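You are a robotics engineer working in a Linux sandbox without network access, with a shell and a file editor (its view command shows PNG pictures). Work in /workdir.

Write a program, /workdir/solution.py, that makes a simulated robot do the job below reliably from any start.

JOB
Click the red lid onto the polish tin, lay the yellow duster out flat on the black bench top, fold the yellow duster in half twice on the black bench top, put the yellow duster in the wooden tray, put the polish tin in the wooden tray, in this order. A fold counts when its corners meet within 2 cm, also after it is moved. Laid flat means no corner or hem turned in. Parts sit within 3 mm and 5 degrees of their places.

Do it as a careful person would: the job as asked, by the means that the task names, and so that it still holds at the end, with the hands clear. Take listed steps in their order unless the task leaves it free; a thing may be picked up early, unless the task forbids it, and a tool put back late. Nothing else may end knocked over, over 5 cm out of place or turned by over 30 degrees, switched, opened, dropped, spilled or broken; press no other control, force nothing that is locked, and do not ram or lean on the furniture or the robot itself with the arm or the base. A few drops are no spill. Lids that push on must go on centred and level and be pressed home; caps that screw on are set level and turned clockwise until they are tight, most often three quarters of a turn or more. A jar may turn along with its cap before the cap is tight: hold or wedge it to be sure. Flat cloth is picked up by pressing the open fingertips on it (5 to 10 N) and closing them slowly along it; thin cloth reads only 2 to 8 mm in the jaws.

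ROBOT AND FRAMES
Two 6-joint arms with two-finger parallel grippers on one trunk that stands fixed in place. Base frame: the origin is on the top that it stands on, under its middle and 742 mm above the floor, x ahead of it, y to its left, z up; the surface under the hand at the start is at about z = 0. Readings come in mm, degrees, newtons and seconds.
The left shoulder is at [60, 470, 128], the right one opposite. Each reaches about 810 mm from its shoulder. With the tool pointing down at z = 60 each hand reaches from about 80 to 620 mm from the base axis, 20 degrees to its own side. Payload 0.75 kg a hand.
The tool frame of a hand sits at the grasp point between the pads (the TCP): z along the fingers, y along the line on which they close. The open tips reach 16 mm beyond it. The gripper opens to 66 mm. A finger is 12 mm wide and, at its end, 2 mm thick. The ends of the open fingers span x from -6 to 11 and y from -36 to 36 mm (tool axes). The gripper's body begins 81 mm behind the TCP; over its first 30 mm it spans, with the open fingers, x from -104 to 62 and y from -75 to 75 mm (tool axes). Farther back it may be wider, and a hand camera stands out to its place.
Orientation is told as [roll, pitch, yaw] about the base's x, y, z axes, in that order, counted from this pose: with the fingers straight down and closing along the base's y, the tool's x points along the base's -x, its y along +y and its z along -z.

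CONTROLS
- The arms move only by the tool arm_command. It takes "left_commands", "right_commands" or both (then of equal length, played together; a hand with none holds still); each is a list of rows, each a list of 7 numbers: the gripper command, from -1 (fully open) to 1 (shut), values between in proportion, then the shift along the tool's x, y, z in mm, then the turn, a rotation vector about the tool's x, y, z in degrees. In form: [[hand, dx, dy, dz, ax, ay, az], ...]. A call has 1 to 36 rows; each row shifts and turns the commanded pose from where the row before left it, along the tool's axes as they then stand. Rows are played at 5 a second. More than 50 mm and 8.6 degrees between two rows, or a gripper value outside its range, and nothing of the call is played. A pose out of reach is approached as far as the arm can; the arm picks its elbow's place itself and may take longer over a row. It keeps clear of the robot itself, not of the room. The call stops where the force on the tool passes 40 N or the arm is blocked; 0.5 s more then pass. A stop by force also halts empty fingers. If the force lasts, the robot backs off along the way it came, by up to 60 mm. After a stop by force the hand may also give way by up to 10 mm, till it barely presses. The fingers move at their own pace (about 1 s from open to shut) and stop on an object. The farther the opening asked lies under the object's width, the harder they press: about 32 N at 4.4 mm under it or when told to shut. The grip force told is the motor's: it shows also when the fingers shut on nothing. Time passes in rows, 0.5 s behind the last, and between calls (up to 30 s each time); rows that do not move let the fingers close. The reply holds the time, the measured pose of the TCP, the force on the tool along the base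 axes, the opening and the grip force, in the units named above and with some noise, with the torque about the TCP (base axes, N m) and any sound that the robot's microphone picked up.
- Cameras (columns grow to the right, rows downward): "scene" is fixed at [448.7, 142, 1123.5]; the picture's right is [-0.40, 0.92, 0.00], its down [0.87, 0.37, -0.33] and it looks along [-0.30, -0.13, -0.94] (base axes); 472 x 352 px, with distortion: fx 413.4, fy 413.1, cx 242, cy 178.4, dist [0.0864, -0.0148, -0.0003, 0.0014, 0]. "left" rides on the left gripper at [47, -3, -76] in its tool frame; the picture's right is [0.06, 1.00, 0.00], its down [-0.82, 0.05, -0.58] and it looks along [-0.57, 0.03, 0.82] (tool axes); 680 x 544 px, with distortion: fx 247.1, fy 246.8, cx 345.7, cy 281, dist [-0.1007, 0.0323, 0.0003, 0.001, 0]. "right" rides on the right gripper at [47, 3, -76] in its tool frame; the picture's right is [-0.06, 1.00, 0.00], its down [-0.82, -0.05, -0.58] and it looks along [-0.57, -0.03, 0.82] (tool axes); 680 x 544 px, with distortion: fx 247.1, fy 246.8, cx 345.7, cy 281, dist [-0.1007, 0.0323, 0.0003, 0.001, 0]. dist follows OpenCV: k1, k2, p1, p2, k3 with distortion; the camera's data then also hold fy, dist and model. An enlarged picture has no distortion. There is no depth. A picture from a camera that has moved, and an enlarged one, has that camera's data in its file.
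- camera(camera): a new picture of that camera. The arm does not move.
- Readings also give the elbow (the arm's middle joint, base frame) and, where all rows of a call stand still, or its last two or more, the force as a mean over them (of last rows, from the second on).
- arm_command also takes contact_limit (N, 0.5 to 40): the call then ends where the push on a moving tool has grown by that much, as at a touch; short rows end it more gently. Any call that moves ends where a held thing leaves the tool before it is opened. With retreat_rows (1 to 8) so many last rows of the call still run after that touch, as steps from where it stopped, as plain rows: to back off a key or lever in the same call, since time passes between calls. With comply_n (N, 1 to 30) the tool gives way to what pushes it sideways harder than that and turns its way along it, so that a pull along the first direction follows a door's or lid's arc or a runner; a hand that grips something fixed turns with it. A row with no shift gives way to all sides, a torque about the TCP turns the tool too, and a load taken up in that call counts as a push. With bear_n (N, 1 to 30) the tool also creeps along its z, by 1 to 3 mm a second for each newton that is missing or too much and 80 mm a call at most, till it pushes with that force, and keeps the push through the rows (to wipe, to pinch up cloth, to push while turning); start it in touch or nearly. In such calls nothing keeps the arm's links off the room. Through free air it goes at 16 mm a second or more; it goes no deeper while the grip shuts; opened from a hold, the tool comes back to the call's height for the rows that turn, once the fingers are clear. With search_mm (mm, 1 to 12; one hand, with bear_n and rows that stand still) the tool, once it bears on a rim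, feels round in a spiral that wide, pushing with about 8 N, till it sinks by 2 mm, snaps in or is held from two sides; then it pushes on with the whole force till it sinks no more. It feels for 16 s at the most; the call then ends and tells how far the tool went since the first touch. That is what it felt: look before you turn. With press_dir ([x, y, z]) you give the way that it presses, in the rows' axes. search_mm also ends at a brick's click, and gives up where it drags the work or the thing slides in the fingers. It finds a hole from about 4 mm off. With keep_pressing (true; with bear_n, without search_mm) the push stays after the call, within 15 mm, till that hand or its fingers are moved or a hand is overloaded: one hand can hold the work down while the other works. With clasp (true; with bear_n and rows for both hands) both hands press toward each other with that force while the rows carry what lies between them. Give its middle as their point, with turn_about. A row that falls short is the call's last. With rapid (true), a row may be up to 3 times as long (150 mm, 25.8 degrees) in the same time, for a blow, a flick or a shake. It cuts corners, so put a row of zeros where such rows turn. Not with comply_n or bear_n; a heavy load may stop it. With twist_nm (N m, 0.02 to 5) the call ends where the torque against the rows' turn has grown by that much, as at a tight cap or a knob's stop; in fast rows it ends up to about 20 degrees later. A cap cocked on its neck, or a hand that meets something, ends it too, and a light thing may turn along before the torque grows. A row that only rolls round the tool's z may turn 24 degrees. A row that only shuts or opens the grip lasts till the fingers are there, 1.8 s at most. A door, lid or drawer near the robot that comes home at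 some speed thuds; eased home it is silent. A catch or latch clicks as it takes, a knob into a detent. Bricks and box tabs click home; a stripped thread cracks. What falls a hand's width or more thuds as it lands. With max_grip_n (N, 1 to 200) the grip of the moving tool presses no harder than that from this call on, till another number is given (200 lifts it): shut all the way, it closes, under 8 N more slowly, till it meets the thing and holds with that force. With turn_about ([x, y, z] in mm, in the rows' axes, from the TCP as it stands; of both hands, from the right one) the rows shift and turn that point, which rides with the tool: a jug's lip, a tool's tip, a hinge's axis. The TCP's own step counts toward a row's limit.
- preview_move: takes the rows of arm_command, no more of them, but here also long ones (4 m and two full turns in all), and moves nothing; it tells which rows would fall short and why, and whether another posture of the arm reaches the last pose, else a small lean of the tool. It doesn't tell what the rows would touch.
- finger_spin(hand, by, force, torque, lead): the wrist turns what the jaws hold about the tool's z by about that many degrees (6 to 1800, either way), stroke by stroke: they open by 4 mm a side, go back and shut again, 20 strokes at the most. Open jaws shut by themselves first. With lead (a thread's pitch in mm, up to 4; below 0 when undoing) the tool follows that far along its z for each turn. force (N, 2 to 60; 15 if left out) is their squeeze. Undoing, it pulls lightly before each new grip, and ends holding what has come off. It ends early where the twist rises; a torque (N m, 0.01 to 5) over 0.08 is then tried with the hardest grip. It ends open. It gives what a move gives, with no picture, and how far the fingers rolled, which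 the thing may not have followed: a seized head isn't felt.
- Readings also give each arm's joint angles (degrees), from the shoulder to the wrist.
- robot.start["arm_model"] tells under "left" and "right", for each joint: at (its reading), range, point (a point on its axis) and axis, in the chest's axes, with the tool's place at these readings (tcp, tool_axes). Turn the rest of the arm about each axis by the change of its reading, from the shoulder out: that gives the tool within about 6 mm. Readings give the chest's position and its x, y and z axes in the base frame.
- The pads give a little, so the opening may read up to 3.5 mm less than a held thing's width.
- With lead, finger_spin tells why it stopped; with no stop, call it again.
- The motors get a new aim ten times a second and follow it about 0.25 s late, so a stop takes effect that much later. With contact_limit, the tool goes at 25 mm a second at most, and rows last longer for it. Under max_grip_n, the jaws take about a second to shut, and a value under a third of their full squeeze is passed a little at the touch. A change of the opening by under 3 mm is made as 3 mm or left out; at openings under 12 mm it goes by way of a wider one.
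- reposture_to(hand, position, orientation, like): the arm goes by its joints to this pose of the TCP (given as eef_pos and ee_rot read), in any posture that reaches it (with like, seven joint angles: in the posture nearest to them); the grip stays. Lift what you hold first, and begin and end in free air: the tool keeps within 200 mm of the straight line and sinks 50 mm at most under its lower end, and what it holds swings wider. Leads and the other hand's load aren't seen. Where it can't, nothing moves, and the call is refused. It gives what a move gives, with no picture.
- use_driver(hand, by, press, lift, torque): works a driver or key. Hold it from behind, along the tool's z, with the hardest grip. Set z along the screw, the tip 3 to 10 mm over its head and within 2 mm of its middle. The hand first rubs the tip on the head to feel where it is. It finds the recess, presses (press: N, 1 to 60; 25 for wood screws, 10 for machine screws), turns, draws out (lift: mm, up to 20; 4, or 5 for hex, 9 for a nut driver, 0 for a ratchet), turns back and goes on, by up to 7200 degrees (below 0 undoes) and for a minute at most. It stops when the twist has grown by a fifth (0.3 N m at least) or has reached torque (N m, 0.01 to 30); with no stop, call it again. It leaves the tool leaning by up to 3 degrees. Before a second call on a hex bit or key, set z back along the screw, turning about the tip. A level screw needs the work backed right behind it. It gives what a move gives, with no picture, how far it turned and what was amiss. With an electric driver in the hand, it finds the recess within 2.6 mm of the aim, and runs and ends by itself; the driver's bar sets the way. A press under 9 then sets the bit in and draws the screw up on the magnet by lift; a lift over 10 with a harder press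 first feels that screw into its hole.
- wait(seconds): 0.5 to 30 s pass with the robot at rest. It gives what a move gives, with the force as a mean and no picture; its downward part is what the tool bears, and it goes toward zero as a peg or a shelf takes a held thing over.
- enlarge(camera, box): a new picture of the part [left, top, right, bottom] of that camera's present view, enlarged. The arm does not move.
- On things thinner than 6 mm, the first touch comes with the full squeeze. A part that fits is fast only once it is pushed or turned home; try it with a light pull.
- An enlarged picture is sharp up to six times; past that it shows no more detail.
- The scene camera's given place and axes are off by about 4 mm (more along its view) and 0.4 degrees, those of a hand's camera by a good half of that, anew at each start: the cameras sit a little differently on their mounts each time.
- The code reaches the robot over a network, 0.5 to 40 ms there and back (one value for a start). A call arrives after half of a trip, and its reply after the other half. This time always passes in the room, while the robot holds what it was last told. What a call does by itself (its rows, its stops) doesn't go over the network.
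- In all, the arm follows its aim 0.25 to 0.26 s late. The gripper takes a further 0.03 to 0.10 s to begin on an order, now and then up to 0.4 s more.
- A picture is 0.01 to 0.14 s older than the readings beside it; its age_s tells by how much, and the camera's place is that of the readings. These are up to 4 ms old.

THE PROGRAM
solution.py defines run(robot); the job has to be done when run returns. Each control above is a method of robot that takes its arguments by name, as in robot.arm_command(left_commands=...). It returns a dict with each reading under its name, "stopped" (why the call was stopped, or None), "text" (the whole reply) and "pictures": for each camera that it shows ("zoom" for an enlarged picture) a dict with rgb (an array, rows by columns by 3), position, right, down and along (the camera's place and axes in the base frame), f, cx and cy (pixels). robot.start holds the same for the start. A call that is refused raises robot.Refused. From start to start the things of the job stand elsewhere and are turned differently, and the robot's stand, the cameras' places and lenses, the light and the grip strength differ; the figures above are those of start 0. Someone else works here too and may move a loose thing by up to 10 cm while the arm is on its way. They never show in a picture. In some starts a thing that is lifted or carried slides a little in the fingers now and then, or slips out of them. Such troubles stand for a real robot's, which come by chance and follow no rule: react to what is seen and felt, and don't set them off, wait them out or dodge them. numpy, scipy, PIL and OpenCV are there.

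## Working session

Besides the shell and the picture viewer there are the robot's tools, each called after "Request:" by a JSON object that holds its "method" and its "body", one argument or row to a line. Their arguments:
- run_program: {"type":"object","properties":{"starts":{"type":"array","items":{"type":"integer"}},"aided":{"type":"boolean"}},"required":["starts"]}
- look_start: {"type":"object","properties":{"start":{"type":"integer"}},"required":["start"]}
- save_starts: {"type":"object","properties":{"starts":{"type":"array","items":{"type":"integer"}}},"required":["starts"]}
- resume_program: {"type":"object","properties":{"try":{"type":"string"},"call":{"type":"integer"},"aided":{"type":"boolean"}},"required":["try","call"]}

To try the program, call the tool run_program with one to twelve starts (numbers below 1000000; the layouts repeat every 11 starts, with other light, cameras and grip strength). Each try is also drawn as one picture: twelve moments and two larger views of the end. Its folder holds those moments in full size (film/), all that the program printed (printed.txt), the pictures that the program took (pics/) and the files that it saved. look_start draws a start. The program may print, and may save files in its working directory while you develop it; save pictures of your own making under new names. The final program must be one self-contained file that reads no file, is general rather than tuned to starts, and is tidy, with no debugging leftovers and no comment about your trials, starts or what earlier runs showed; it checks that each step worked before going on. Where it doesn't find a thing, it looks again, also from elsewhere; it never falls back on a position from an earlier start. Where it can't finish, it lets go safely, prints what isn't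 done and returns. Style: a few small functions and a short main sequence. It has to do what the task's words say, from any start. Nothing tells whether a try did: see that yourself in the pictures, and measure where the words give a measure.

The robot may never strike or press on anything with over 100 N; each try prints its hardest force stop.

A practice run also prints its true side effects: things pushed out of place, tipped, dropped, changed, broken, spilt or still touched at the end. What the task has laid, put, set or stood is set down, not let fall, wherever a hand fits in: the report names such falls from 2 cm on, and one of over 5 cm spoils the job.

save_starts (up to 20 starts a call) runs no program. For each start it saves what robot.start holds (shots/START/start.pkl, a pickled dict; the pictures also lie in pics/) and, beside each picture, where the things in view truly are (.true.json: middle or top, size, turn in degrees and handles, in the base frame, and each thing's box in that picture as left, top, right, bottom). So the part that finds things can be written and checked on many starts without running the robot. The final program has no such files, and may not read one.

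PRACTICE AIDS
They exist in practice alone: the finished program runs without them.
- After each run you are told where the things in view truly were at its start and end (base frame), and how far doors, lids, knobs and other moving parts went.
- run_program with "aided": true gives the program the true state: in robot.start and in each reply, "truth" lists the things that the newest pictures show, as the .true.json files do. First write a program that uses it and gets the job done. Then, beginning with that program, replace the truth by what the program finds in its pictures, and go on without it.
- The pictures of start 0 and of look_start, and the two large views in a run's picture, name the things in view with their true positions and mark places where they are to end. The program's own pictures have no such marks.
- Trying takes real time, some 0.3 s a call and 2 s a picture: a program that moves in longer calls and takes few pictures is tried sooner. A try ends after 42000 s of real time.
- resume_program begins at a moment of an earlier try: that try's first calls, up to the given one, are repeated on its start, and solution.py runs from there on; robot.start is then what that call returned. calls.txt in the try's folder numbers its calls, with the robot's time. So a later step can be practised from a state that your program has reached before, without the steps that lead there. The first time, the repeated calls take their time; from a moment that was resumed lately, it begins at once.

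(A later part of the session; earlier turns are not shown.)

View /workdir/v/a.png

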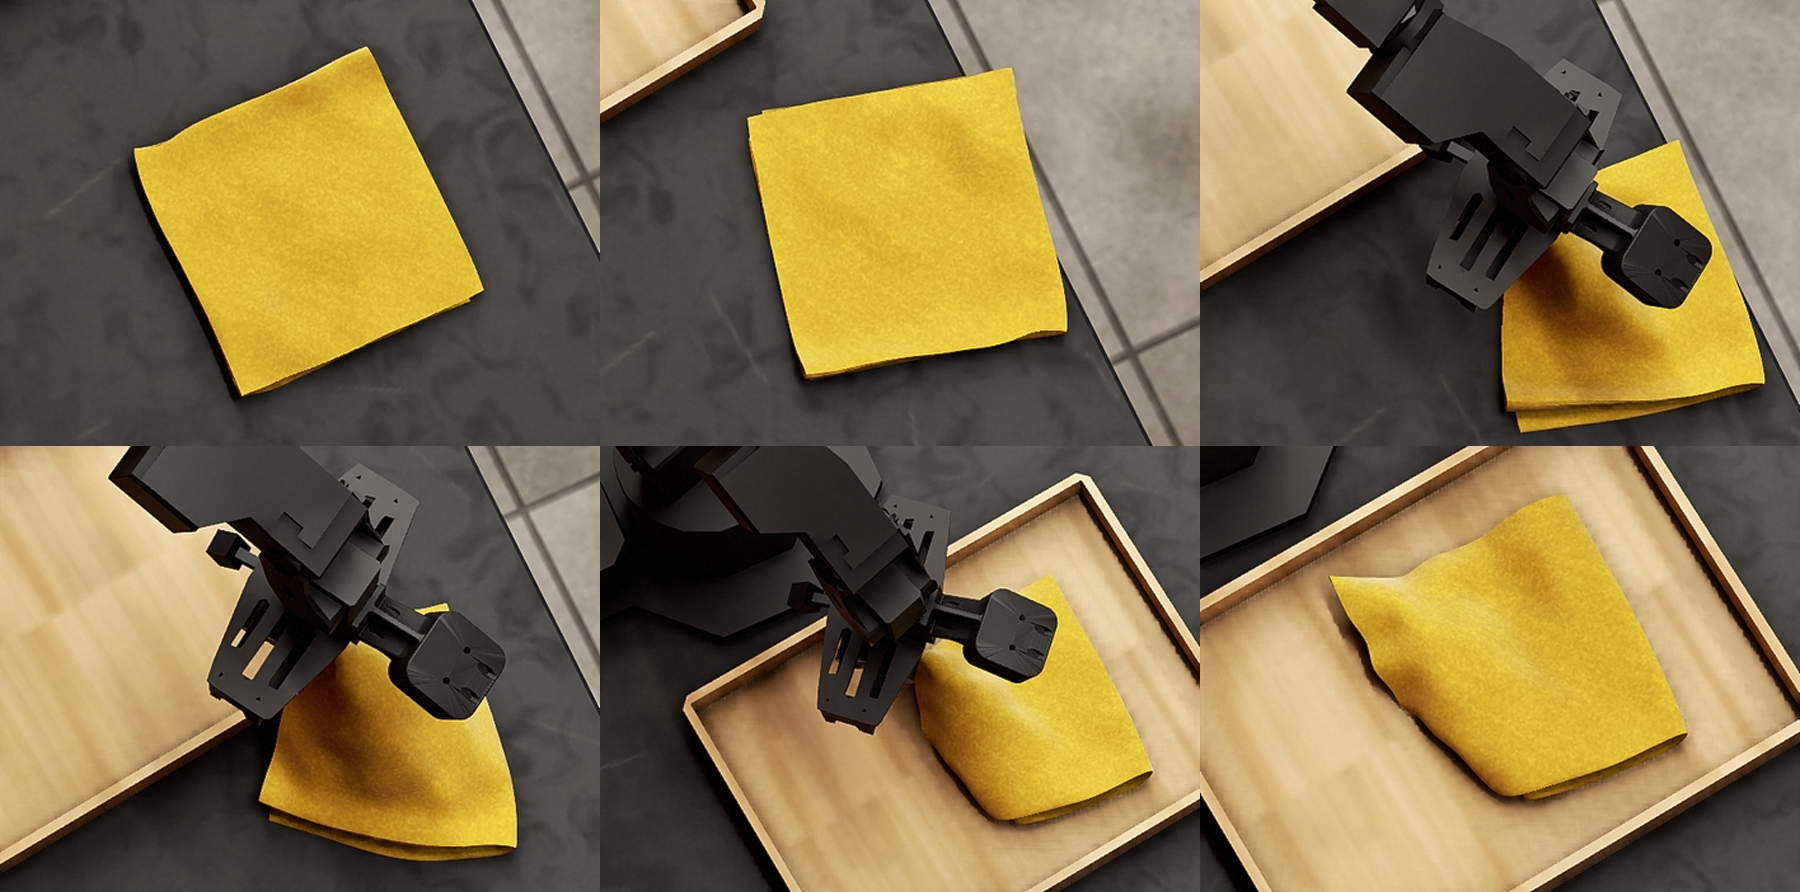

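```bash
cd /workdir; wc -l src/*.py; cat src/k_tray.py; cat src/l_main.py
```

```text
  241 src/a_geometry.py
  124 src/b_calib.py
  141 src/c_rig.py
   63 src/d_setup.py
  103 src/e_find.py
  156 src/f_tin.py
  135 src/g_shape.py
  158 src/h_handle.py
  198 src/i_flatten.py
   58 src/j_fold.py
  100 src/k_tray.py
   39 src/l_main.py
 1516 total


# ---------------------------------------------------------------- the tray

FLOOR, INNER = 6.0, vec(153, 113)  # the height of the tray's floor, and half its inner length and width
Tray = namedtuple("Tray", "middle length across")  # `length` points ahead, `across` away from where the duster is folded
# The way of the duster's loose corners from the rim on: along and across the tray from the duster's place, height, and the duster's slant.
COURSE = ((63, -103, 60, 25), (30, -34, 60, 25), (-13, 56, FLOOR + 30, 30), (-58, 69, FLOOR + 9, 42))


def locate_tray(rig):
    park(rig)
    middle, angle = search(rig, find_tray, "tray")
    length = heading(angle) * np.sign(heading(angle)[0])
    return Tray(middle, length, np.cross(length, Z) * side(rig.near))


def room_in(tray, points):
    """How far the outermost of the points lies inside the tray's walls."""
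    return (INNER - np.abs((points - tray.middle) @ np.column_stack([tray.length, tray.across]))).min()


def corner_toward(points, way):
    """The way from the middle of a square outline to that corner which lies most nearly along a given way."""
    quad = corners(points)
    return max(unit(quad - quad.mean(0)), key=lambda diagonal: diagonal @ way)


def slanted(tray, angle):
    """The way across the tray, turned so far toward its back."""
    return np.cos(np.radians(angle)) * tray.across - np.sin(np.radians(angle)) * tray.length


def steer(rig, hand, start, goal, twist):
    """Press the open fingers on the folded duster, and slide it to a goal while turning it by `twist`. True if it was still there."""
    yaw, count = outward(hand, goal) - twist / 2, int(max(abs(twist) / 7, norm(goal - start) / 12)) + 2
    path = [tipped(start + share * (goal - start) + 4 * Z, aim(yaw + share * twist)) for share in np.r_[0, 0, 0, 0, np.linspace(0, 1, count)]]
    if not (reachable(hand, *path[0]) and reachable(hand, *path[-1])):
        raise Trouble("the folded duster is out of reach")
    hover(rig, {hand: raised(path[0], 8)}, WIDEST, 6)
    there = undisturbed(rig)
    if there:
        rig.move({hand: [path[0]]}, pace=8)
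        rig.nudge({hand: path}, bear_n=5)
    rig.lift([hand], 60)
    return there


def tow(rig, points, out, tray, slot):
    """Close the fingers across the folded duster's four loose corners, so that these stay together, and draw it over the rim."""
    hand, reach = rig.far, points @ out
    corner = max(squared(points), key=lambda corner: corner @ out)
    spot = corner - max(25, corner @ out - reach.max() + 18) * out
    stops = [(spot, out), (spot + 15 * out + 50 * Z, out)]
    stops += [(at(slot + along * tray.length + across * tray.across, z), slanted(tray, angle)) for along, across, z, angle in COURSE]
    poses = [reaching(hand, place, bearing(-way), (bearing(-way), bearing(way)), range(0, 48, 2)) for place, way in stops]
    if not all(poses):
        raise Trouble("the tray is out of reach")
    hover(rig, {hand: raised(poses[0], 4)}, WIDEST, 1.5)
    if undisturbed(rig) and pinch_up(rig, {hand: poses[0]}, Pinch(WIDEST, 6)):
        rig.move({hand: poses[1:]}, pace=16)
    let_go(rig, [hand], 40)


def slide_into_tray(rig, points):
    """Bring the folded duster into one end of the tray. True if it lies there, still folded."""
    loose = side(rig.near) * Y + X
    for _ in range(8):
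        tray = locate_tray(rig)
        if room_in(tray, points) > -2:
            return True
        slot = tray.middle + 38 * np.sign(150.5 - tray.middle[0]) * tray.length
        berth = slot + 130 * tray.length - 266 * tray.across
        middle, loose = corners(points).mean(0), corner_toward(points, loose)
        twist = wrap(bearing(slanted(tray, 25)) - bearing(loose))
        if room_in(tray, middle) > 0:
            steer(rig, rig.far, at(middle, FLOOR), at(slot, FLOOR), 0)
        elif abs(twist) > 12 or norm(berth - middle) > 25 or (middle - berth) @ tray.across > 12:
            hand = min(HANDS, key=lambda hand: max(norm(at(place, 0) - SHOULDER[hand]) for place in (middle, berth)))
            loose = turn(twist * steer(rig, hand, middle, berth, twist) * Z) @ loose
        else:
            tow(rig, points, loose, tray, slot)
        points = survey(rig, 10)
        if not is_packet(points):
            break
    return False


def pack_tin(rig):
    """Stand the tin in the free end of the tray; the near hand first passes it to where the far one can reach it."""
    for _ in range(8):
        tray, tin, points = locate_tray(rig), find_tin(rig), survey(rig, 10)
        if room_in(tray, tin) > 22:
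            return
        if norm((tin - SHOULDER[rig.far])[:2]) < 565:
            places = [tray.middle + along * tray.length + across * tray.across for along in (-108, 108) for across in (-45, 0, 45)]
            move_tin(rig, rig.far, tin, at(min(places, key=lambda place: depth(points, place)), FLOOR), 44)
        else:
            move_tin(rig, rig.near, tin, vec(260, 25 * side(rig.near), 0), 12)
    raise Trouble("the tin is not in the tray")


# ---------------------------------------------------------------- the job

def pack_duster(rig):
    """Lay the duster out, fold it twice and put it in the tray, beginning anew wherever the folds are spoilt."""
    clear_bench(rig)
    for _ in range(8):
        packet = fold_twice(rig, lay_out(rig))
        if packet is not None and slide_into_tray(rig, packet):
            return
    raise Trouble("the folds do not come out well")


def give_up(rig):
    """Bring whatever is held down to the bench, and let go of it."""
    for hand in HANDS:
        point, rot = rig.pose(hand)
        if rig.opening[hand] == 0 and holds_cloth(rig, hand):
            rig.move({hand: [(at(point, TIP + 3), rot)]}, pace=8, contact_limit=8)
            rig.grip([hand], WIDEST)


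STEPS = (("the lid is not on the tin", close_tin),
         ("the duster is not folded and in the tray", pack_duster),
         ("the tin is not in the tray", pack_tin))


def run(robot):
    rig, left = Rig(robot), list(STEPS)
    try:
        get_ready(rig)
        while left:
            left[0][1](rig)
            left.pop(0)
    except (Trouble, robot.Refused) as trouble:
        print(f"Stopped, as {trouble}:", "; ".join(name for name, _ in left))
        give_up(rig)
    park(rig)
```

```bash
cd /workdir; cat src/j_fold.py; cat src/h_handle.py
```

```text
# ---------------------------------------------------------------- folding the duster

def fold(rig, ends, insets, way, crease, drag, pinch, lean=0, stretch=0, tilt=0):
    """Pinch the cloth's middle line near both ends (far hand first), lift it so that the halves hang together, and lay them along a way.

    The crease comes to lie at the given place, once the loose ends have been drawn straight over a length `drag`.
    """
    line = unit(ends[1] - ends[0])
    ahead = np.cross(line, Z) * np.sign(np.cross(line, Z) @ (way + 0.5 * X))
    drape = Drape(sum(ends) / 2, ahead, wrap(bearing(way) - bearing(ahead)), crease - (SIDE / 2 + drag) * way, SIDE / 2, drag, tilt)
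    spots = {rig.far: ends[0] + insets[0] * line, rig.near: ends[1] - insets[1] * line}
    plan = {hand: first(plan_hand(hand, drape, spot, bearing(ahead), yaw, pinch.opening, stretch, lean)
                        for yaw in yaws_for(hand, spot, bearing(ahead))) for hand, spot in spots.items()}
    return all(plan.values()) and lift_and_lay(rig, plan, pinch)


def crossings(points, spot, line):
    """Where a line through a spot inside the outline enters and leaves it."""
    ahead, close = (points - spot) @ line, np.abs((points - spot) @ np.cross(line, Z)) < 25
    return [spot + np.median(ahead[close & (ahead * sign > 0)]) * line for sign in (-1, 1)]


def fold_once(rig, points):
    """Fold the flat duster into a strip whose crease faces the tray."""
    s, pairs = side(rig.near), by_hand(rig, squared(points))
    middle, line = sum(pairs.values()).mean(0) / 2, unit(pairs[rig.near].mean(0) - pairs[rig.far].mean(0))
    return fold(rig, crossings(points, middle, line), (9, 9), -s * Y, vec(BACK + SIDE / 2, 13 * s, 0), 50, Pinch(47, 10))


def fold_again(rig, points):
    """Fold the strip into a square whose new crease faces the robot. The middle line stands square on the strip's open edge."""
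    s, (a, b) = side(rig.near), by_hand(rig, corners(points))[rig.near]
    line = unit(np.cross(a - b, Z)) * np.sign(np.cross(a - b, Z)[1] * s)
    ends = crossings(points, (a + b) / 2 - SIDE / 4 * line, line)
    return fold(rig, ends, (10, 14), -X, vec(170, (13 + SIDE / 4) * s, 0), 165, Pinch(46, 21, 28), lean=30, stretch=-4, tilt=12)


def is_strip(points):
    return is_folded(points, SIDE, SIDE / 2)


def is_packet(points):
    return is_folded(points, SIDE / 2, SIDE / 2)


def fold_twice(rig, points):
    """Make both folds, trying again where a pinch has left the duster as it was. Its outline, or None if a fold went wrong."""
    for step, before, after in ((fold_once, is_flat, is_strip), (fold_again, is_strip, is_packet)):
        for _ in range(4):
            step(rig, points)
            points = survey(rig, 6)
            if not before(points):
                break
        if not after(points):
            return None
    return points


# ---------------------------------------------------------------- handling the duster

FRONT = 394.0  # no fingertip presses farther ahead than this
BACK, LANE = 76.0, 26.0  # the duster is laid out ahead of x = BACK, from LANE beside the trunk's middle outward
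FOOT = 192.0, 342.0  # no fingertip slides behind this x and beyond this y, where the arms stand
OVERHANG, ROCK = 80.0, 3.0  # how far held corners are let down beyond the bench's front; how far a pressing hand is rolled
Pinch = namedtuple("Pinch", "opening force slant", defaults=[0])
# An edge or crease, known by its middle and the way it faces, is lifted, turned by `twist` and laid down along that way.
# So much cloth is `hanging` from it; that first meets the bench at `touch` and is drawn on by `drag`; the hands `tilt` back.
Drape = namedtuple("Drape", "middle facing twist touch hanging drag tilt", defaults=[0])


def pinch_spot(points, target, closing, opening, margin):
    """The spot nearest to a target at which both open fingertips are on the cloth; None if there is none near."""
    grid = Map(target, 90, 1)
    cloth = cv2.fillPoly(np.zeros((grid.size,) * 2, np.uint8), [np.int32(grid.cell(points).round())], 1)
    room = cv2.distanceTransform(cloth * (grid.places[..., 0] < FRONT + margin), cv2.DIST_L2, 3)
    free = np.ones(room.shape, bool)
    for offset in [a * heading(closing) + b * heading(closing + 90) for a in (-opening / 2 - 2, opening / 2 + 2) for b in (-6, 6)]:
        free &= cv2.warpAffine(room, np.column_stack([np.eye(2), -offset[:2]]), room.shape) > margin
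    spots = grid.places[free]
    return spots[norm(spots - target).argmin()] if len(spots) and norm(spots - target).min() < 55 else None


def holds_cloth(rig, hand):
    return rig.width(hand) > 0.4


def hover(rig, poses, opening, within=2.5):
    """Bring the opened fingers to just above their poses."""
    above = {hand: backed(pose, 90) for hand, pose in poses.items()}
    rig.swing({hand: (point - 25 * heading(outward(hand, point)) * (not reachable(hand, point, rot)), rot, opening) for hand, (point, rot) in above.items()})
    rig.move({hand: [backed(pose, 40), raised(pose, 12)] for hand, pose in poses.items()}, pace=20, ease=True)
    rig.settle({hand: raised(pose, 11) for hand, pose in poses.items()}, within)


def pressing(rig, hands, force, slant=0):
    """The options of a call in which hands that lean alike press downward."""
    down = turn(slant * Y) @ -np.mean([rig.read_pose(hand)[1][2] for hand in hands], 0)
    return {"bear_n": force, "press_dir": down.tolist()}


def rock(rig, angles, press):
    """Roll pressing hands about the middle of their fingertips, so that one tip bears more. The heights of those middles."""
    paths = {}
    for hand, angle in angles.items():
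        pose = rig.pose(hand)
        paths[hand] = [pose] + [tipped(fingertips(pose), turn(angle * unit(np.cross(pose[1][:, 1], Z))) @ pose[1])] * 2
    rig.nudge(paths, keep_pressing=True, **press)
    return vec(*(fingertips(rig.pose(hand))[2] for hand in angles))


def press_and_shut(rig, draws, pinch):
    """Press the open fingers down, rock them to feel at which roll both tips bear alike, and shut them as the hands are drawn aside."""
    press = pressing(rig, draws, pinch.force, pinch.slant)
    rig.grip(draws, pinch.opening, 5, keep_pressing=True, **press)
    one, another = (rock(rig, dict.fromkeys(draws, angle), press) for angle in (ROCK, -2 * ROCK))
    rock(rig, dict(zip(draws, ROCK - np.clip(np.degrees((one - another) / (pinch.opening + 2)), -ROCK, ROCK))), press)
    steps = ((0, 1), (0.25, 1), (0.45, 0.8), (0.65, 0.6), (0.85, 0.4), (1, 0), (1, 0))
    rig.nudge({hand: [(point + way * draw, rot, width * pinch.opening) for way, width in steps]
               for hand, draw in draws.items() for point, rot in [rig.pose(hand)]}, **press)
    if pinch.force > 15:
        rig.grip(draws, 0, 6, **{**press, "bear_n": 4})


def pinch_up(rig, poses, pinch, middle=None):
    """From just above, pinch the cloth and lift it a little. True if every hand holds.

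    So as not to drag the cloth, a fingertip that is nearer to its middle is kept still: the hand moves inward as the fingers shut.
    """
    rig.move({hand: [raised(pose, 3)] for hand, pose in poses.items()}, pace=8)
    middle = np.mean([point for point, _ in poses.values()], 0) if middle is None else middle
    draws = {hand: np.clip((middle - point) @ rot[:, 1] / (0.7 * norm(middle - point) + 1), -1, 1) * rot[:, 1] * pinch.opening / 2
             for hand, (point, rot) in poses.items()}
    alike = np.ptp([rot[2] for _, rot in poses.values()], axis=0).max() < 0.3
    for group in [draws] if alike else [{hand: draw} for hand, draw in draws.items()]:
        press_and_shut(rig, group, pinch)
    rig.lift(poses)
    return all(holds_cloth(rig, hand) for hand in poses)


def let_go(rig, hands, opening=50):
    rig.grip(hands, opening)
    rig.move({hand: [backed(rig.pose(hand), 70)] for hand in hands}, pace=25)


def follow(rig, paths, pace, rest=0):
    """Move through the poses; where the cloth leaves a hand on the way, go on to the last of them."""
    if not rig.move(paths, pace, rest=rest):
        rig.move({hand: path[-1:] for hand, path in paths.items()}, pace, rest=rest)


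def trail(rig, hand, start, end):
    """Hang the held duster from one place, draw it down along the bench to another and let go."""
    point, rot = rig.pose(hand)
    up = [at(point, 130), *np.linspace(at(point, 200), start, 5)[1:]]
    tips = [*up, *np.linspace(start, at(end, 18), 9)[1:]]
    roll = wrap(bearing(-rot[:, 0]) - outward(hand, point))
    poses = [reaching(hand, tip, outward(hand, tip) + roll * 0.6 ** k) for k, tip in enumerate(tips)]
    if rig.move({hand: [pose for pose in poses[:len(up)] if pose]}, pace=40, rest=5) and holds_cloth(rig, hand):
        rig.move({hand: [pose for pose in poses[len(up):] if pose]}, pace=30)
    let_go(rig, [hand])


def stations(drape):
    """On the way up and down: the edge's middle, its twist, how steeply the cloth hangs from it and the hands' share of the tilt."""
    way, length = turn(drape.twist * Z) @ drape.facing, drape.hanging
    top, end = drape.touch - 15 * way, length + drape.drag
    up = [(at(drape.middle + share * (top - drape.middle), height * (length + 24)), share * drape.twist, slope, 0)
          for share, height, slope in ((0, 0.25, 0), (0.1, 0.6, 60), (0.3, 0.9, 90), (0.55, 1, 90), (0.8, 1, 90), (1, 1, 90))]
    falls = [(22, length - 12, 90, 0.2), (22 + 0.35 * length, 0.8 * length, 75, 0.4)]
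    if length < SIDE and drape.drag < 100:
        falls += [(0.86 * length, 0.44 * length, 50, 0.8), (length + 5, 22, 20, 1), (length + 25, 12, 0, 1), (end, 12, 0, 1)]
    else:
        falls += [(0.72 * end, 0.44 * length, 50, 0.8), (end - 22, 30, 20, 1), (end, 13, 0, 1)]
    down = [(at(drape.touch + ahead * way, z), drape.twist, slope, tilt) for ahead, z, slope, tilt in falls]
    return up, down


def plan_hand(hand, drape, spot, closing, yaw, opening, stretch, lean=0):
    """The poses in which a hand pinches, rises, lays down and leaves; None if it cannot."""
    line = np.cross(drape.facing, Z)
    line *= np.sign(line @ (spot - drape.middle))
    gather = 0.375 * opening * np.abs(np.array([line, drape.facing]) @ heading(closing))
    aside, behind = (spot - drape.middle) @ line - gather[0] + stretch, gather[1] - (spot - drape.middle) @ drape.facing
    up, down = stations(drape)
    away = [(down[-1][0] + turn(drape.twist * Z) @ (ahead * gather[1] / (0.375 * opening) * drape.facing) + z * Z, drape.twist, 0, tilt)
            for ahead, z, tilt in ((11, 0, 0.6), (23, 0, 0.2), (30, 18, 0), (30, 75, 0))]
    poses = [reaching(hand, spot, yaw, (yaw, yaw + 180), range(lean, 48, 2), (drape.middle + gather[0] * line, line))]
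    for middle, twist, slope, tilt in up + down + away:
        if poses[-1] is None:
            break
        out, way = (turn(twist * Z) @ v for v in (line, drape.facing))
        tip = middle + aside * out - behind * (np.cos(np.radians(slope)) * way + np.sin(np.radians(slope)) * Z)
        towards = [bearing(-out), *(outward(hand, tip) + vec(0, -35, 35)), bearing(-tip)]
        poses.append(first(reaching(hand, tip, yaw + twist + slack, towards, range(lean, 64, 4), (middle, out), tilt * drape.tilt * np.cross(Z, way))
                           for slack in (0, -20, 20)))
    if poses[-1] is None or np.abs(np.diff([inverse(hand, *pose) for pose in poses], axis=0)).max() > 90:
        return None
    return poses[0], poses[1:1 + len(up)], poses[1 + len(up):-4], [(*pose, width) for pose, width in zip(poses[-4:], (30, 60, 60, 60))]


def yaws_for(hand, spot, closing):
    """Both ways of closing the fingers along a bearing, the easier first."""
    return sorted((closing + 90, closing - 90), key=lambda yaw: abs(wrap(yaw - outward(hand, spot))))


def first(options):
    return next((option for option in options if option is not None), None)


def lay_down(rig, plan):
    """Lift the pinched cloth, let it hang, lay it down and leave it."""
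    follow(rig, {hand: poses[1] for hand, poses in plan.items()}, 35, rest=3)
    follow(rig, {hand: poses[2] for hand, poses in plan.items()}, 24)
    rig.move({hand: poses[3] for hand, poses in plan.items()}, pace=16)
```

```bash
cd /workdir; sed -n 158,200p src/h_handle.py; cat src/i_flatten.py; cat src/g_shape.py
```

```text
    rig.move({hand: poses[3] for hand, poses in plan.items()}, pace=16)


# ---------------------------------------------------------------- laying the duster out

def fetch(rig, points, height):
    """Grab the heap where it is nearest to the free bench and draw it out there. Where the hand has left it."""
    hand, s = rig.near, side(rig.near)
    inner = min(20, 0.2 * np.sqrt(area(points)))
    spots = [spot for spot in Map(points.mean(0), 200, 5).places.reshape(-1, 3) if depth(points, spot) > inner]
    spot = min(spots, key=lambda spot: abs(spot[0] - 230) + 0.3 * abs(spot[1] - 200 * s) + 5 * max(0, 150 - norm(spot + 25 * X)))
    yaw, toward = (0, -140 * s) if spot[0] < 30 else (outward(hand, spot),) * 2
    pose = first(pose for lean in range(24, 60, 4) for pose in [tipped(at(spot, height), aim(yaw, lean, toward))] if reachable(hand, *pose))
    if pose is None:
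        raise Trouble("the duster is out of reach")
    porch = vec(np.clip(spot[0], 80, 400), 230 * s, 220), aim(bearing(-pose[1][:, 0]))
    rig.swing({hand: porch})
    rig.move({hand: [backed(pose, 130)]})
    if undisturbed(rig):
        rig.move({hand: [pose]}, pace=25)
        rig.grip([hand], 0)
    rig.move({hand: [backed(pose, 130), raised(porch, 110)]}, pace=35)
    if rig.opening[hand] == 0 and holds_cloth(rig, hand):
        trail(rig, hand, vec(240, 400 * s, 380), vec(240, 10 * s, 0))
    return vec(240, 10 * s, 0)


def draw_out(rig, points, held, pinch):
    """Hang the duster from a corner, or else from the tip farthest from where it was last held. Where the hand has left it."""
    hand, s = rig.near, side(rig.near)
    found, likeness = kinks(points)
    worth = norm(points[found] - held) * (0.3 + likeness) * (bends(points, 16)[found] > 0)
    poses = (reaching(hand, spot, yaw, (yaw, yaw + 180), range(0, 48, 2))
             for tip in points[found[np.argsort(-worth)]]
             for closing in bearing(points[norm(points - tip) < 45].mean(0) - tip) + vec(0, 45, -45)
             for spot in [pinch_spot(points, tip, closing, pinch.opening, 2)] if spot is not None
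             for yaw in yaws_for(hand, spot, closing)[:1])
    pose = first(poses)
    if pose is None:
        return fetch(rig, points, 6)
    hover(rig, {hand: pose}, pinch.opening)
    if not pinch_up(rig, {hand: pose}, pinch):
        let_go(rig, [hand])
        return held
    trail(rig, hand, vec(135, -10 * s, 425), vec(360, 410 * s, 0))
    return vec(360, 410 * s, 0)


def sheet_drape(rig, edge, way, overhang):
    """How the duster is lifted by an edge and laid down along a way.

    Backward its tail is drawn up over the bench's front. Forward the held corners may be let go beyond it, where they hang out.
    """
    outside = unit(np.cross(edge.b - edge.a, Z))
    head, drag = (BACK, 70) if way[0] < 0 else (BACK + SIDE + overhang, 24 + overhang)
    touch = vec(head, (LANE + edge.length / 2) * side(rig.near), 0) - (SIDE + drag) * way
    return Drape((edge.a + edge.b) / 2, outside, wrap(bearing(way) - bearing(outside)), touch, SIDE, drag)


def choices(rig, points, laid, repeats):
    """Each edge with each way of laying it down and their worth, the best first.

    A short edge that was held last is seldom a hem, and a turned-in hem stays in as long as it runs along the way.
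    Only a duster that is nearly open keeps enough weight on the bench to hang over its front.
    """
    found, nearly = [], cover(points) > 0.78
    for edge in flawed_sides(points) if cover(points) > 0.97 else edges(points):
        for way, weight in ((-X, 0.3 if nearly else 1.0), (X, 1.0)):
            drape = sheet_drape(rig, edge, way, OVERHANG * nearly)
            weight *= np.interp(edge.length, (270, 300), (0.35, 0.8)) if drape.facing @ laid > 0.85 else 1
            weight *= 0.75 ** repeats if abs(drape.twist) < 45 else 1
            found += [(edge.worth * weight, edge, drape)] * int(abs(drape.twist) < 125)
    return sorted(found, key=lambda choice: -choice[0])


def plan_sheet(rig, points, edge, drape, opening, margin):
    """The poses of both hands, which close along the corners' diagonals where they can; None if that is out of reach."""
    ends = sorted((edge.a, edge.b), key=lambda end: side(rig.near) * (turn(drape.twist * Z) @ end)[1])
    plan = {}
    for hand, end in zip((rig.far, rig.near), ends):
        plan[hand] = first(plan_hand(hand, drape, spot, closing, yaw, opening, 1 + (edge.length - norm(edge.b - edge.a)) / 2)
                           for slant in (45, 65, 90, -45, 0)
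                           for closing in [bearing(drape.facing) + slant * np.sign(np.cross(drape.facing, end - drape.middle)[2])]
                           for spot in [pinch_spot(points, points[norm(points - end).argmin()], closing, opening, margin)] if spot is not None
                           for yaw in yaws_for(hand, spot, closing))
        if plan[hand] is None:
            return None
    return plan, drape


def lift_and_lay(rig, plan, pinch):
    """Pinch the cloth with both hands and lay it down as planned. True if both held."""
    poses = {hand: plan[hand][0] for hand in HANDS}
    hover(rig, poses, pinch.opening, 1.5)
    if undisturbed(rig) and pinch_up(rig, poses, pinch):
        lay_down(rig, plan)
        return True
    let_go(rig, HANDS)
    return False


def pull(hand, points, tip, way, fence):
    """The pose in which the shut fingers press just inside a tip of the outline, and the way; None if they cannot draw it so."""
    spot = tip + 10 * unit(points[norm(points - tip) < 16].mean(0) - tip)
    if spot[0] > FRONT or any(x < FOOT[0] and abs(y) > FOOT[1] for x, y, _ in np.linspace(spot, spot + way, 20)):
        return None
    poses = (touching(spot, aim(yaw, lean)) for lean in sorted(range(-48, 49, 6), key=abs) for yaw in outward(hand, spot + way) + vec(0, 45, -45, 90, -90))
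    return first(((point, rot), way) for point, rot in poses
                 if all(has_room(p, rot, fence) and reachable(hand, p, rot) for p in (point, point + way, point - 60 * rot[:, 2])))


def corner_pulls(points):
    """For each hand, the pull on its corner that lies farthest short of its place; none unless all four tips show."""
    square, found = whole_square(points), {}
    middle = np.mean([corner.place for corner in square], 0)
    if all(corner.sharp and norm(corner.place - corner.tip) < 55 for corner in square):
        for corner in sorted(square, key=flaw):
            hand = "left" if corner.out[1] > 0 else "right"
            option = corner.short > 10 and pull(hand, points, corner.tip, corner.place - corner.tip + 8 * corner.out, (middle, side(hand) * Y))
            found.update({hand: option} if option else {})
    return found


def tail_pulls(rig, points):
    """The pulls on the rear corners that bring the duster back from over the bench's front, and square to it."""
    tips = {hand: points[(points @ (side(hand) * Y - X)).argmax()] for hand in HANDS}
    span, middle, s = tips["left"] - tips["right"], sum(tips.values()) / 2, side(rig.near)
    spread = 3 + (norm(span) - span[1]) / 2
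    inward = -s * max(0, s * tips[rig.near][1] + spread + 8 - FOOT[1])
    found = {hand: pull(hand, points, tip, vec(BACK - 10 - tip[0], inward + spread * side(hand), 0), (middle, side(hand) * Y)) for hand, tip in tips.items()}
    if span[1] < 170 or abs(span[0]) > 0.45 * span[1] or not all(found.values()):
        tips = {rig.near: points[points[:, 0].argmin()]}
        found = {hand: pull(hand, points, tip, vec(max(BACK - 10 - tip[0], -110), 0, 0), None) for hand, tip in tips.items()}
    return found if all(found.values()) and max(tip[0] for tip in tips.values()) > BACK + 6 else {}


def tug(rig, pulls):
    """Press the shut fingers on tips of the duster and draw these along the bench."""
    hover(rig, {hand: pose for hand, (pose, _) in pulls.items()}, 0.0, 1.5)
    if undisturbed(rig):
        rig.move({hand: [raised(pose, 2)] for hand, (pose, _) in pulls.items()}, pace=8)
        shares = np.r_[0, 0, 0, np.linspace(0, 1, 4 + int(max(norm(way) for _, way in pulls.values()) / 12))]
        rig.nudge({hand: [(point + share * way, rot) for share in shares] for hand, ((point, rot), way) in pulls.items()}, **pressing(rig, pulls, 4))
    rig.lift(pulls, 60)


def bring_over(rig, points):
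    """Pinch the duster where it lies on the tray's side, and draw it out on the free bench."""
    hand, s = rig.far, side(rig.near)
    spots = Map(points.mean(0), 80, 8).places.reshape(-1, 3)
    spot = max(spots, key=lambda spot: depth(points, spot))
    pose = reaching(hand, at(spot, FLOOR), outward(hand, spot))
    if pose is None:
        raise Trouble("the duster is out of reach")
    hover(rig, {hand: raised(pose, 30)}, 56, 6)
    if undisturbed(rig) and pinch_up(rig, {hand: pose}, Pinch(56, 12)):
        trail(rig, hand, vec(260, -30 * s, 340), vec(260, 170 * s, 0))
    else:
        let_go(rig, [hand])


def slides(rig, points, done):
    """The pulls along the bench that the duster needs before it is judged, given how many it has had since it was lifted."""
    pulls = tail_pulls(rig, points) if done < 1 + (cover(points) > 0.7) and points[:, 0].max() > FRONT + 7 else {}
    return pulls or (corner_pulls(points) if done < 3 and cover(points) > 0.9 else {})


def lay_out(rig):
    """Hang the duster from ever better tips and edges till it lies flat. Its outline."""
    held, laid, drawn, misses, repeats, slid, near_misses = np.zeros(3), np.zeros(3), False, 0, 0, 0, 0
    for number in range(80):
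        points = survey(rig)
        pulls = slides(rig, points, slid) if number else {}
        slid = (slid + 1) * bool(pulls)
        if pulls:
            tug(rig, pulls)
            continue
        if number and is_flat(points, 4 * max(0, near_misses - 2)):
            return points
        near_misses += cover(points) > 0.98
        if points[:, 1].mean() * side(rig.far) > 60:
            bring_over(rig, points)
            continue
        if not 60 < points[:, 0].mean() < 400:
            held, laid, drawn = fetch(rig, survey(rig, 20), 15 - 4 * (number % 3)), np.zeros(3), False
            continue
        pinch = Pinch(48 + 3 * (misses % 4), 11 + 2 * (misses % 3))
        least = 0.03 if drawn or cover(points) > 0.6 else 0.3 if cover(points) > 0.33 else np.inf
        found = first(plan_sheet(rig, points, edge, drape, pinch.opening, 5 + 2 * (misses % 4))
                      for worth, edge, drape in choices(rig, points, laid, repeats)[misses // 3:][:8] if worth > least)
        if found is None:
            before, held = held, draw_out(rig, points, held, pinch)
            laid, drawn, misses, repeats = np.zeros(3), held is not before, (misses + 1) * (held is before), 0
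        elif lift_and_lay(rig, found[0], pinch):
            laid = turn(found[1].twist * Z) @ found[1].facing
            held, drawn, misses, repeats = found[1].touch + SIDE * laid, False, 0, (repeats + 1) * (abs(found[1].twist) < 45)
        else:
            misses += 1
    raise Trouble("the duster does not come to lie flat")


# ---------------------------------------------------------------- the duster's shape

SIDE = 314.0  # the duster's side
Edge = namedtuple("Edge", "worth a b length")  # a stretch of the outline, counter-clockwise from a to b
Corner = namedtuple("Corner", "place out tip short sharp")  # where it belongs, its way out, the outline's tip there and its state


def evened(points):
    """An outline made counter-clockwise and smooth, with a point every 2 mm."""
    points = gaussian_filter1d(points[::1 if cv2.contourArea(np.float32(points[:, :2]), True) > 0 else -1], 1.0, axis=0, mode="wrap")
    way = np.r_[0, np.cumsum(norm(np.diff(points, axis=0)))]
    return np.column_stack([np.interp(np.arange(0, way[-1], 2), way, column) for column in (points * vec(1, 1, 0)).T])


def survey(rig, z=3.0):
    """With the hands out of the way, the duster's outline."""
    park(rig, rest=2)
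    rough = search(rig, lambda picture: find_duster(picture, z), "duster")
    middle, radius = cv2.minEnclosingCircle(np.float32(rough[:, :2]))
    points = find_duster(rig.look_at(at(middle, 0), radius + 35), z)
    return evened(rough if points is None or area(points) < 0.6 * area(rough) else points)


def undisturbed(rig):
    """Whether the scene camera shows no duster where its last picture showed bare bench."""
    before = rig.scene
    bare = cv2.erode(np.uint8((before["rgb"].max(2) < 140) & ~coloured(before, *YELLOW)), disc(2)) > 0
    return (coloured(rig.look("scene"), *YELLOW) & bare).sum() < 150


def cover(points):
    """The share of the whole duster's area that an outline holds."""
    return area(points) / SIDE ** 2


def bends(points, reach):
    """How far the outline turns at each point, seen over so many mm to either side."""
    before, after = points - np.roll(points, reach // 2, 0), np.roll(points, -reach // 2, 0) - points
    return wrap(bearing(after.T) - bearing(before.T))


def kinks(points):
    """The numbers of the points at which the outline turns, and how much each looks like a corner of the duster."""
    bend = bends(points, 16)
    found = np.flatnonzero((np.abs(bend) == maximum_filter1d(np.abs(bend), 13, mode="wrap")) & (np.abs(bend) > 22))
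    legs = np.minimum(*(norm(points[np.roll(found, step)] - points[found]) for step in (1, -1)))
    square = np.interp(bends(points, 40)[found], (52, 78, 95, 135), (0, 1, 1, 0))
    return found, square * np.interp(bend[found], (40, 68), (0, 1)) * np.interp(legs, (30, 80), (0.6, 1))


def edge_along(stretch, likeness):
    """A stretch of the outline, worth the more the longer and straighter it is and the more its ends look like corners."""
    a, b = stretch[0], stretch[-1]
    length = norm(b - a)
    wave = np.abs((stretch - a) @ np.cross(unit(b - a), Z)).max()
    if length > SIDE + 14:
        a, b = (a, a + (b - a) * 280 / length) if likeness[0] > likeness[1] else (b + (a - b) * 280 / length, b)
        likeness, length = [0.5 * max(likeness), 0], 280
    whole = min(likeness) > 0.4 and length > SIDE - 30
    worth = length / SIDE * (0.2 + sum(likeness)) * (0.15 + np.exp(-(wave / (8 + 0.04 * length)) ** 2))
    return Edge(worth, a, b, min(length + 10, SIDE - 3) if whole else length)


def edges(points):
    """The stretches between kinks of the outline that two hands can take."""
    found, likeness = kinks(points)
    stretches = {(i, j): np.roll(points, -found[i], 0)[:(found[j] - found[i]) % len(points) + 1] for i, j in permutations(range(len(found)), 2)}
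    return [edge_along(stretch, likeness[list(ends)]) for ends, stretch in stretches.items()
            if norm(stretch[-1] - stretch[0]) > max(135, 1.5 * len(stretch))]


def frame(points):
    """The corners of the smallest rectangle round an outline."""
    return np.column_stack([cv2.boxPoints(cv2.minAreaRect(np.float32(points[:, :2]))), np.zeros(4)])


def corners(points):
    """The four points of a roughly rectangular outline that reach farthest into the corners of its frame."""
    box = frame(points)
    ways = unit(box - np.roll(box, 1, 0)) + unit(box - np.roll(box, -1, 0))
    return points[(points @ ways.T).argmax(0)]


def by_hand(rig, quad):
    """The corners of a rectangle in pairs, by the hand on whose side they lie."""
    return dict(zip((rig.far, rig.near), np.split(quad[np.argsort(quad[:, 1] * side(rig.near))], 2)))


def sides(quad):
    return norm(quad - np.roll(quad, 1, 0))


def squared(points):
    """The points at which the straightened sides of a roughly rectangular outline meet."""
    quad, lines = corners(points), []
    for a, b in zip(quad, np.roll(quad, 1, 0)):
        along, aside = (points - a) @ (b - a) / norm(b - a) ** 2, (points - a) @ np.cross(unit(b - a), Z)
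        dx, dy, x, y = cv2.fitLine(np.float32(points[(abs(along - 0.5) < 0.36) & (abs(aside) < 50), :2]), cv2.DIST_HUBER, 0, 0.01, 0.01)[:, 0]
        lines.append(np.cross(vec(x, y, 1), vec(x + dx, y + dy, 1)))
    meetings = np.cross(lines, np.roll(lines, 1, 0))
    return meetings / meetings[:, 2:] - Z


def whole_square(points):
    """The corners of the whole duster, laid over a nearly flat outline. The tip of one that is turned in is not sharp."""
    quad, bend, found = squared(points), bends(points, 20), []
    angle = np.degrees(np.angle((((quad - quad.mean(0)) @ [1, 1j, 0]) ** 4).sum())) / 4
    for out in map(heading, angle + np.arange(0, 360, 90)):
        place = quad.mean(0) + SIDE / np.sqrt(2) * out
        k = (points @ out - 100 * (np.abs((points - place) @ np.cross(out, Z)) > 16)).argmax()
        found.append(Corner(place, out, points[k], (place - points[k]) @ out, bend[k] > 56))
    return found


def flaw(corner):
    return max(corner.short, 0) + 10 * (not corner.sharp)


def flawed_sides(points):
    """The sides of a nearly flat duster, worth the more the more their corners need opening."""
    square = whole_square(points)
    return [Edge(1 + (flaw(a) + flaw(b)) / 15, a.place, b.place, SIDE - 3) for a, b in zip(square, square[1:] + square[:1])]


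def is_flat(points, slack=0):
    """Whether the outline is the whole square, with no corner or hem missing."""
    return cover(points) > 0.965 and sides(squared(points)).min() > SIDE - 14 and max(map(flaw, whole_square(points))) < 15 + slack


def is_folded(points, length, width):
    """Whether the outline fills a rectangle no larger than well met corners make it."""
    short, long = np.sort(sides(frame(points))[:2])
    return short < width + 12 and long < length + 13 and area(points) > 0.9 * length * width
```

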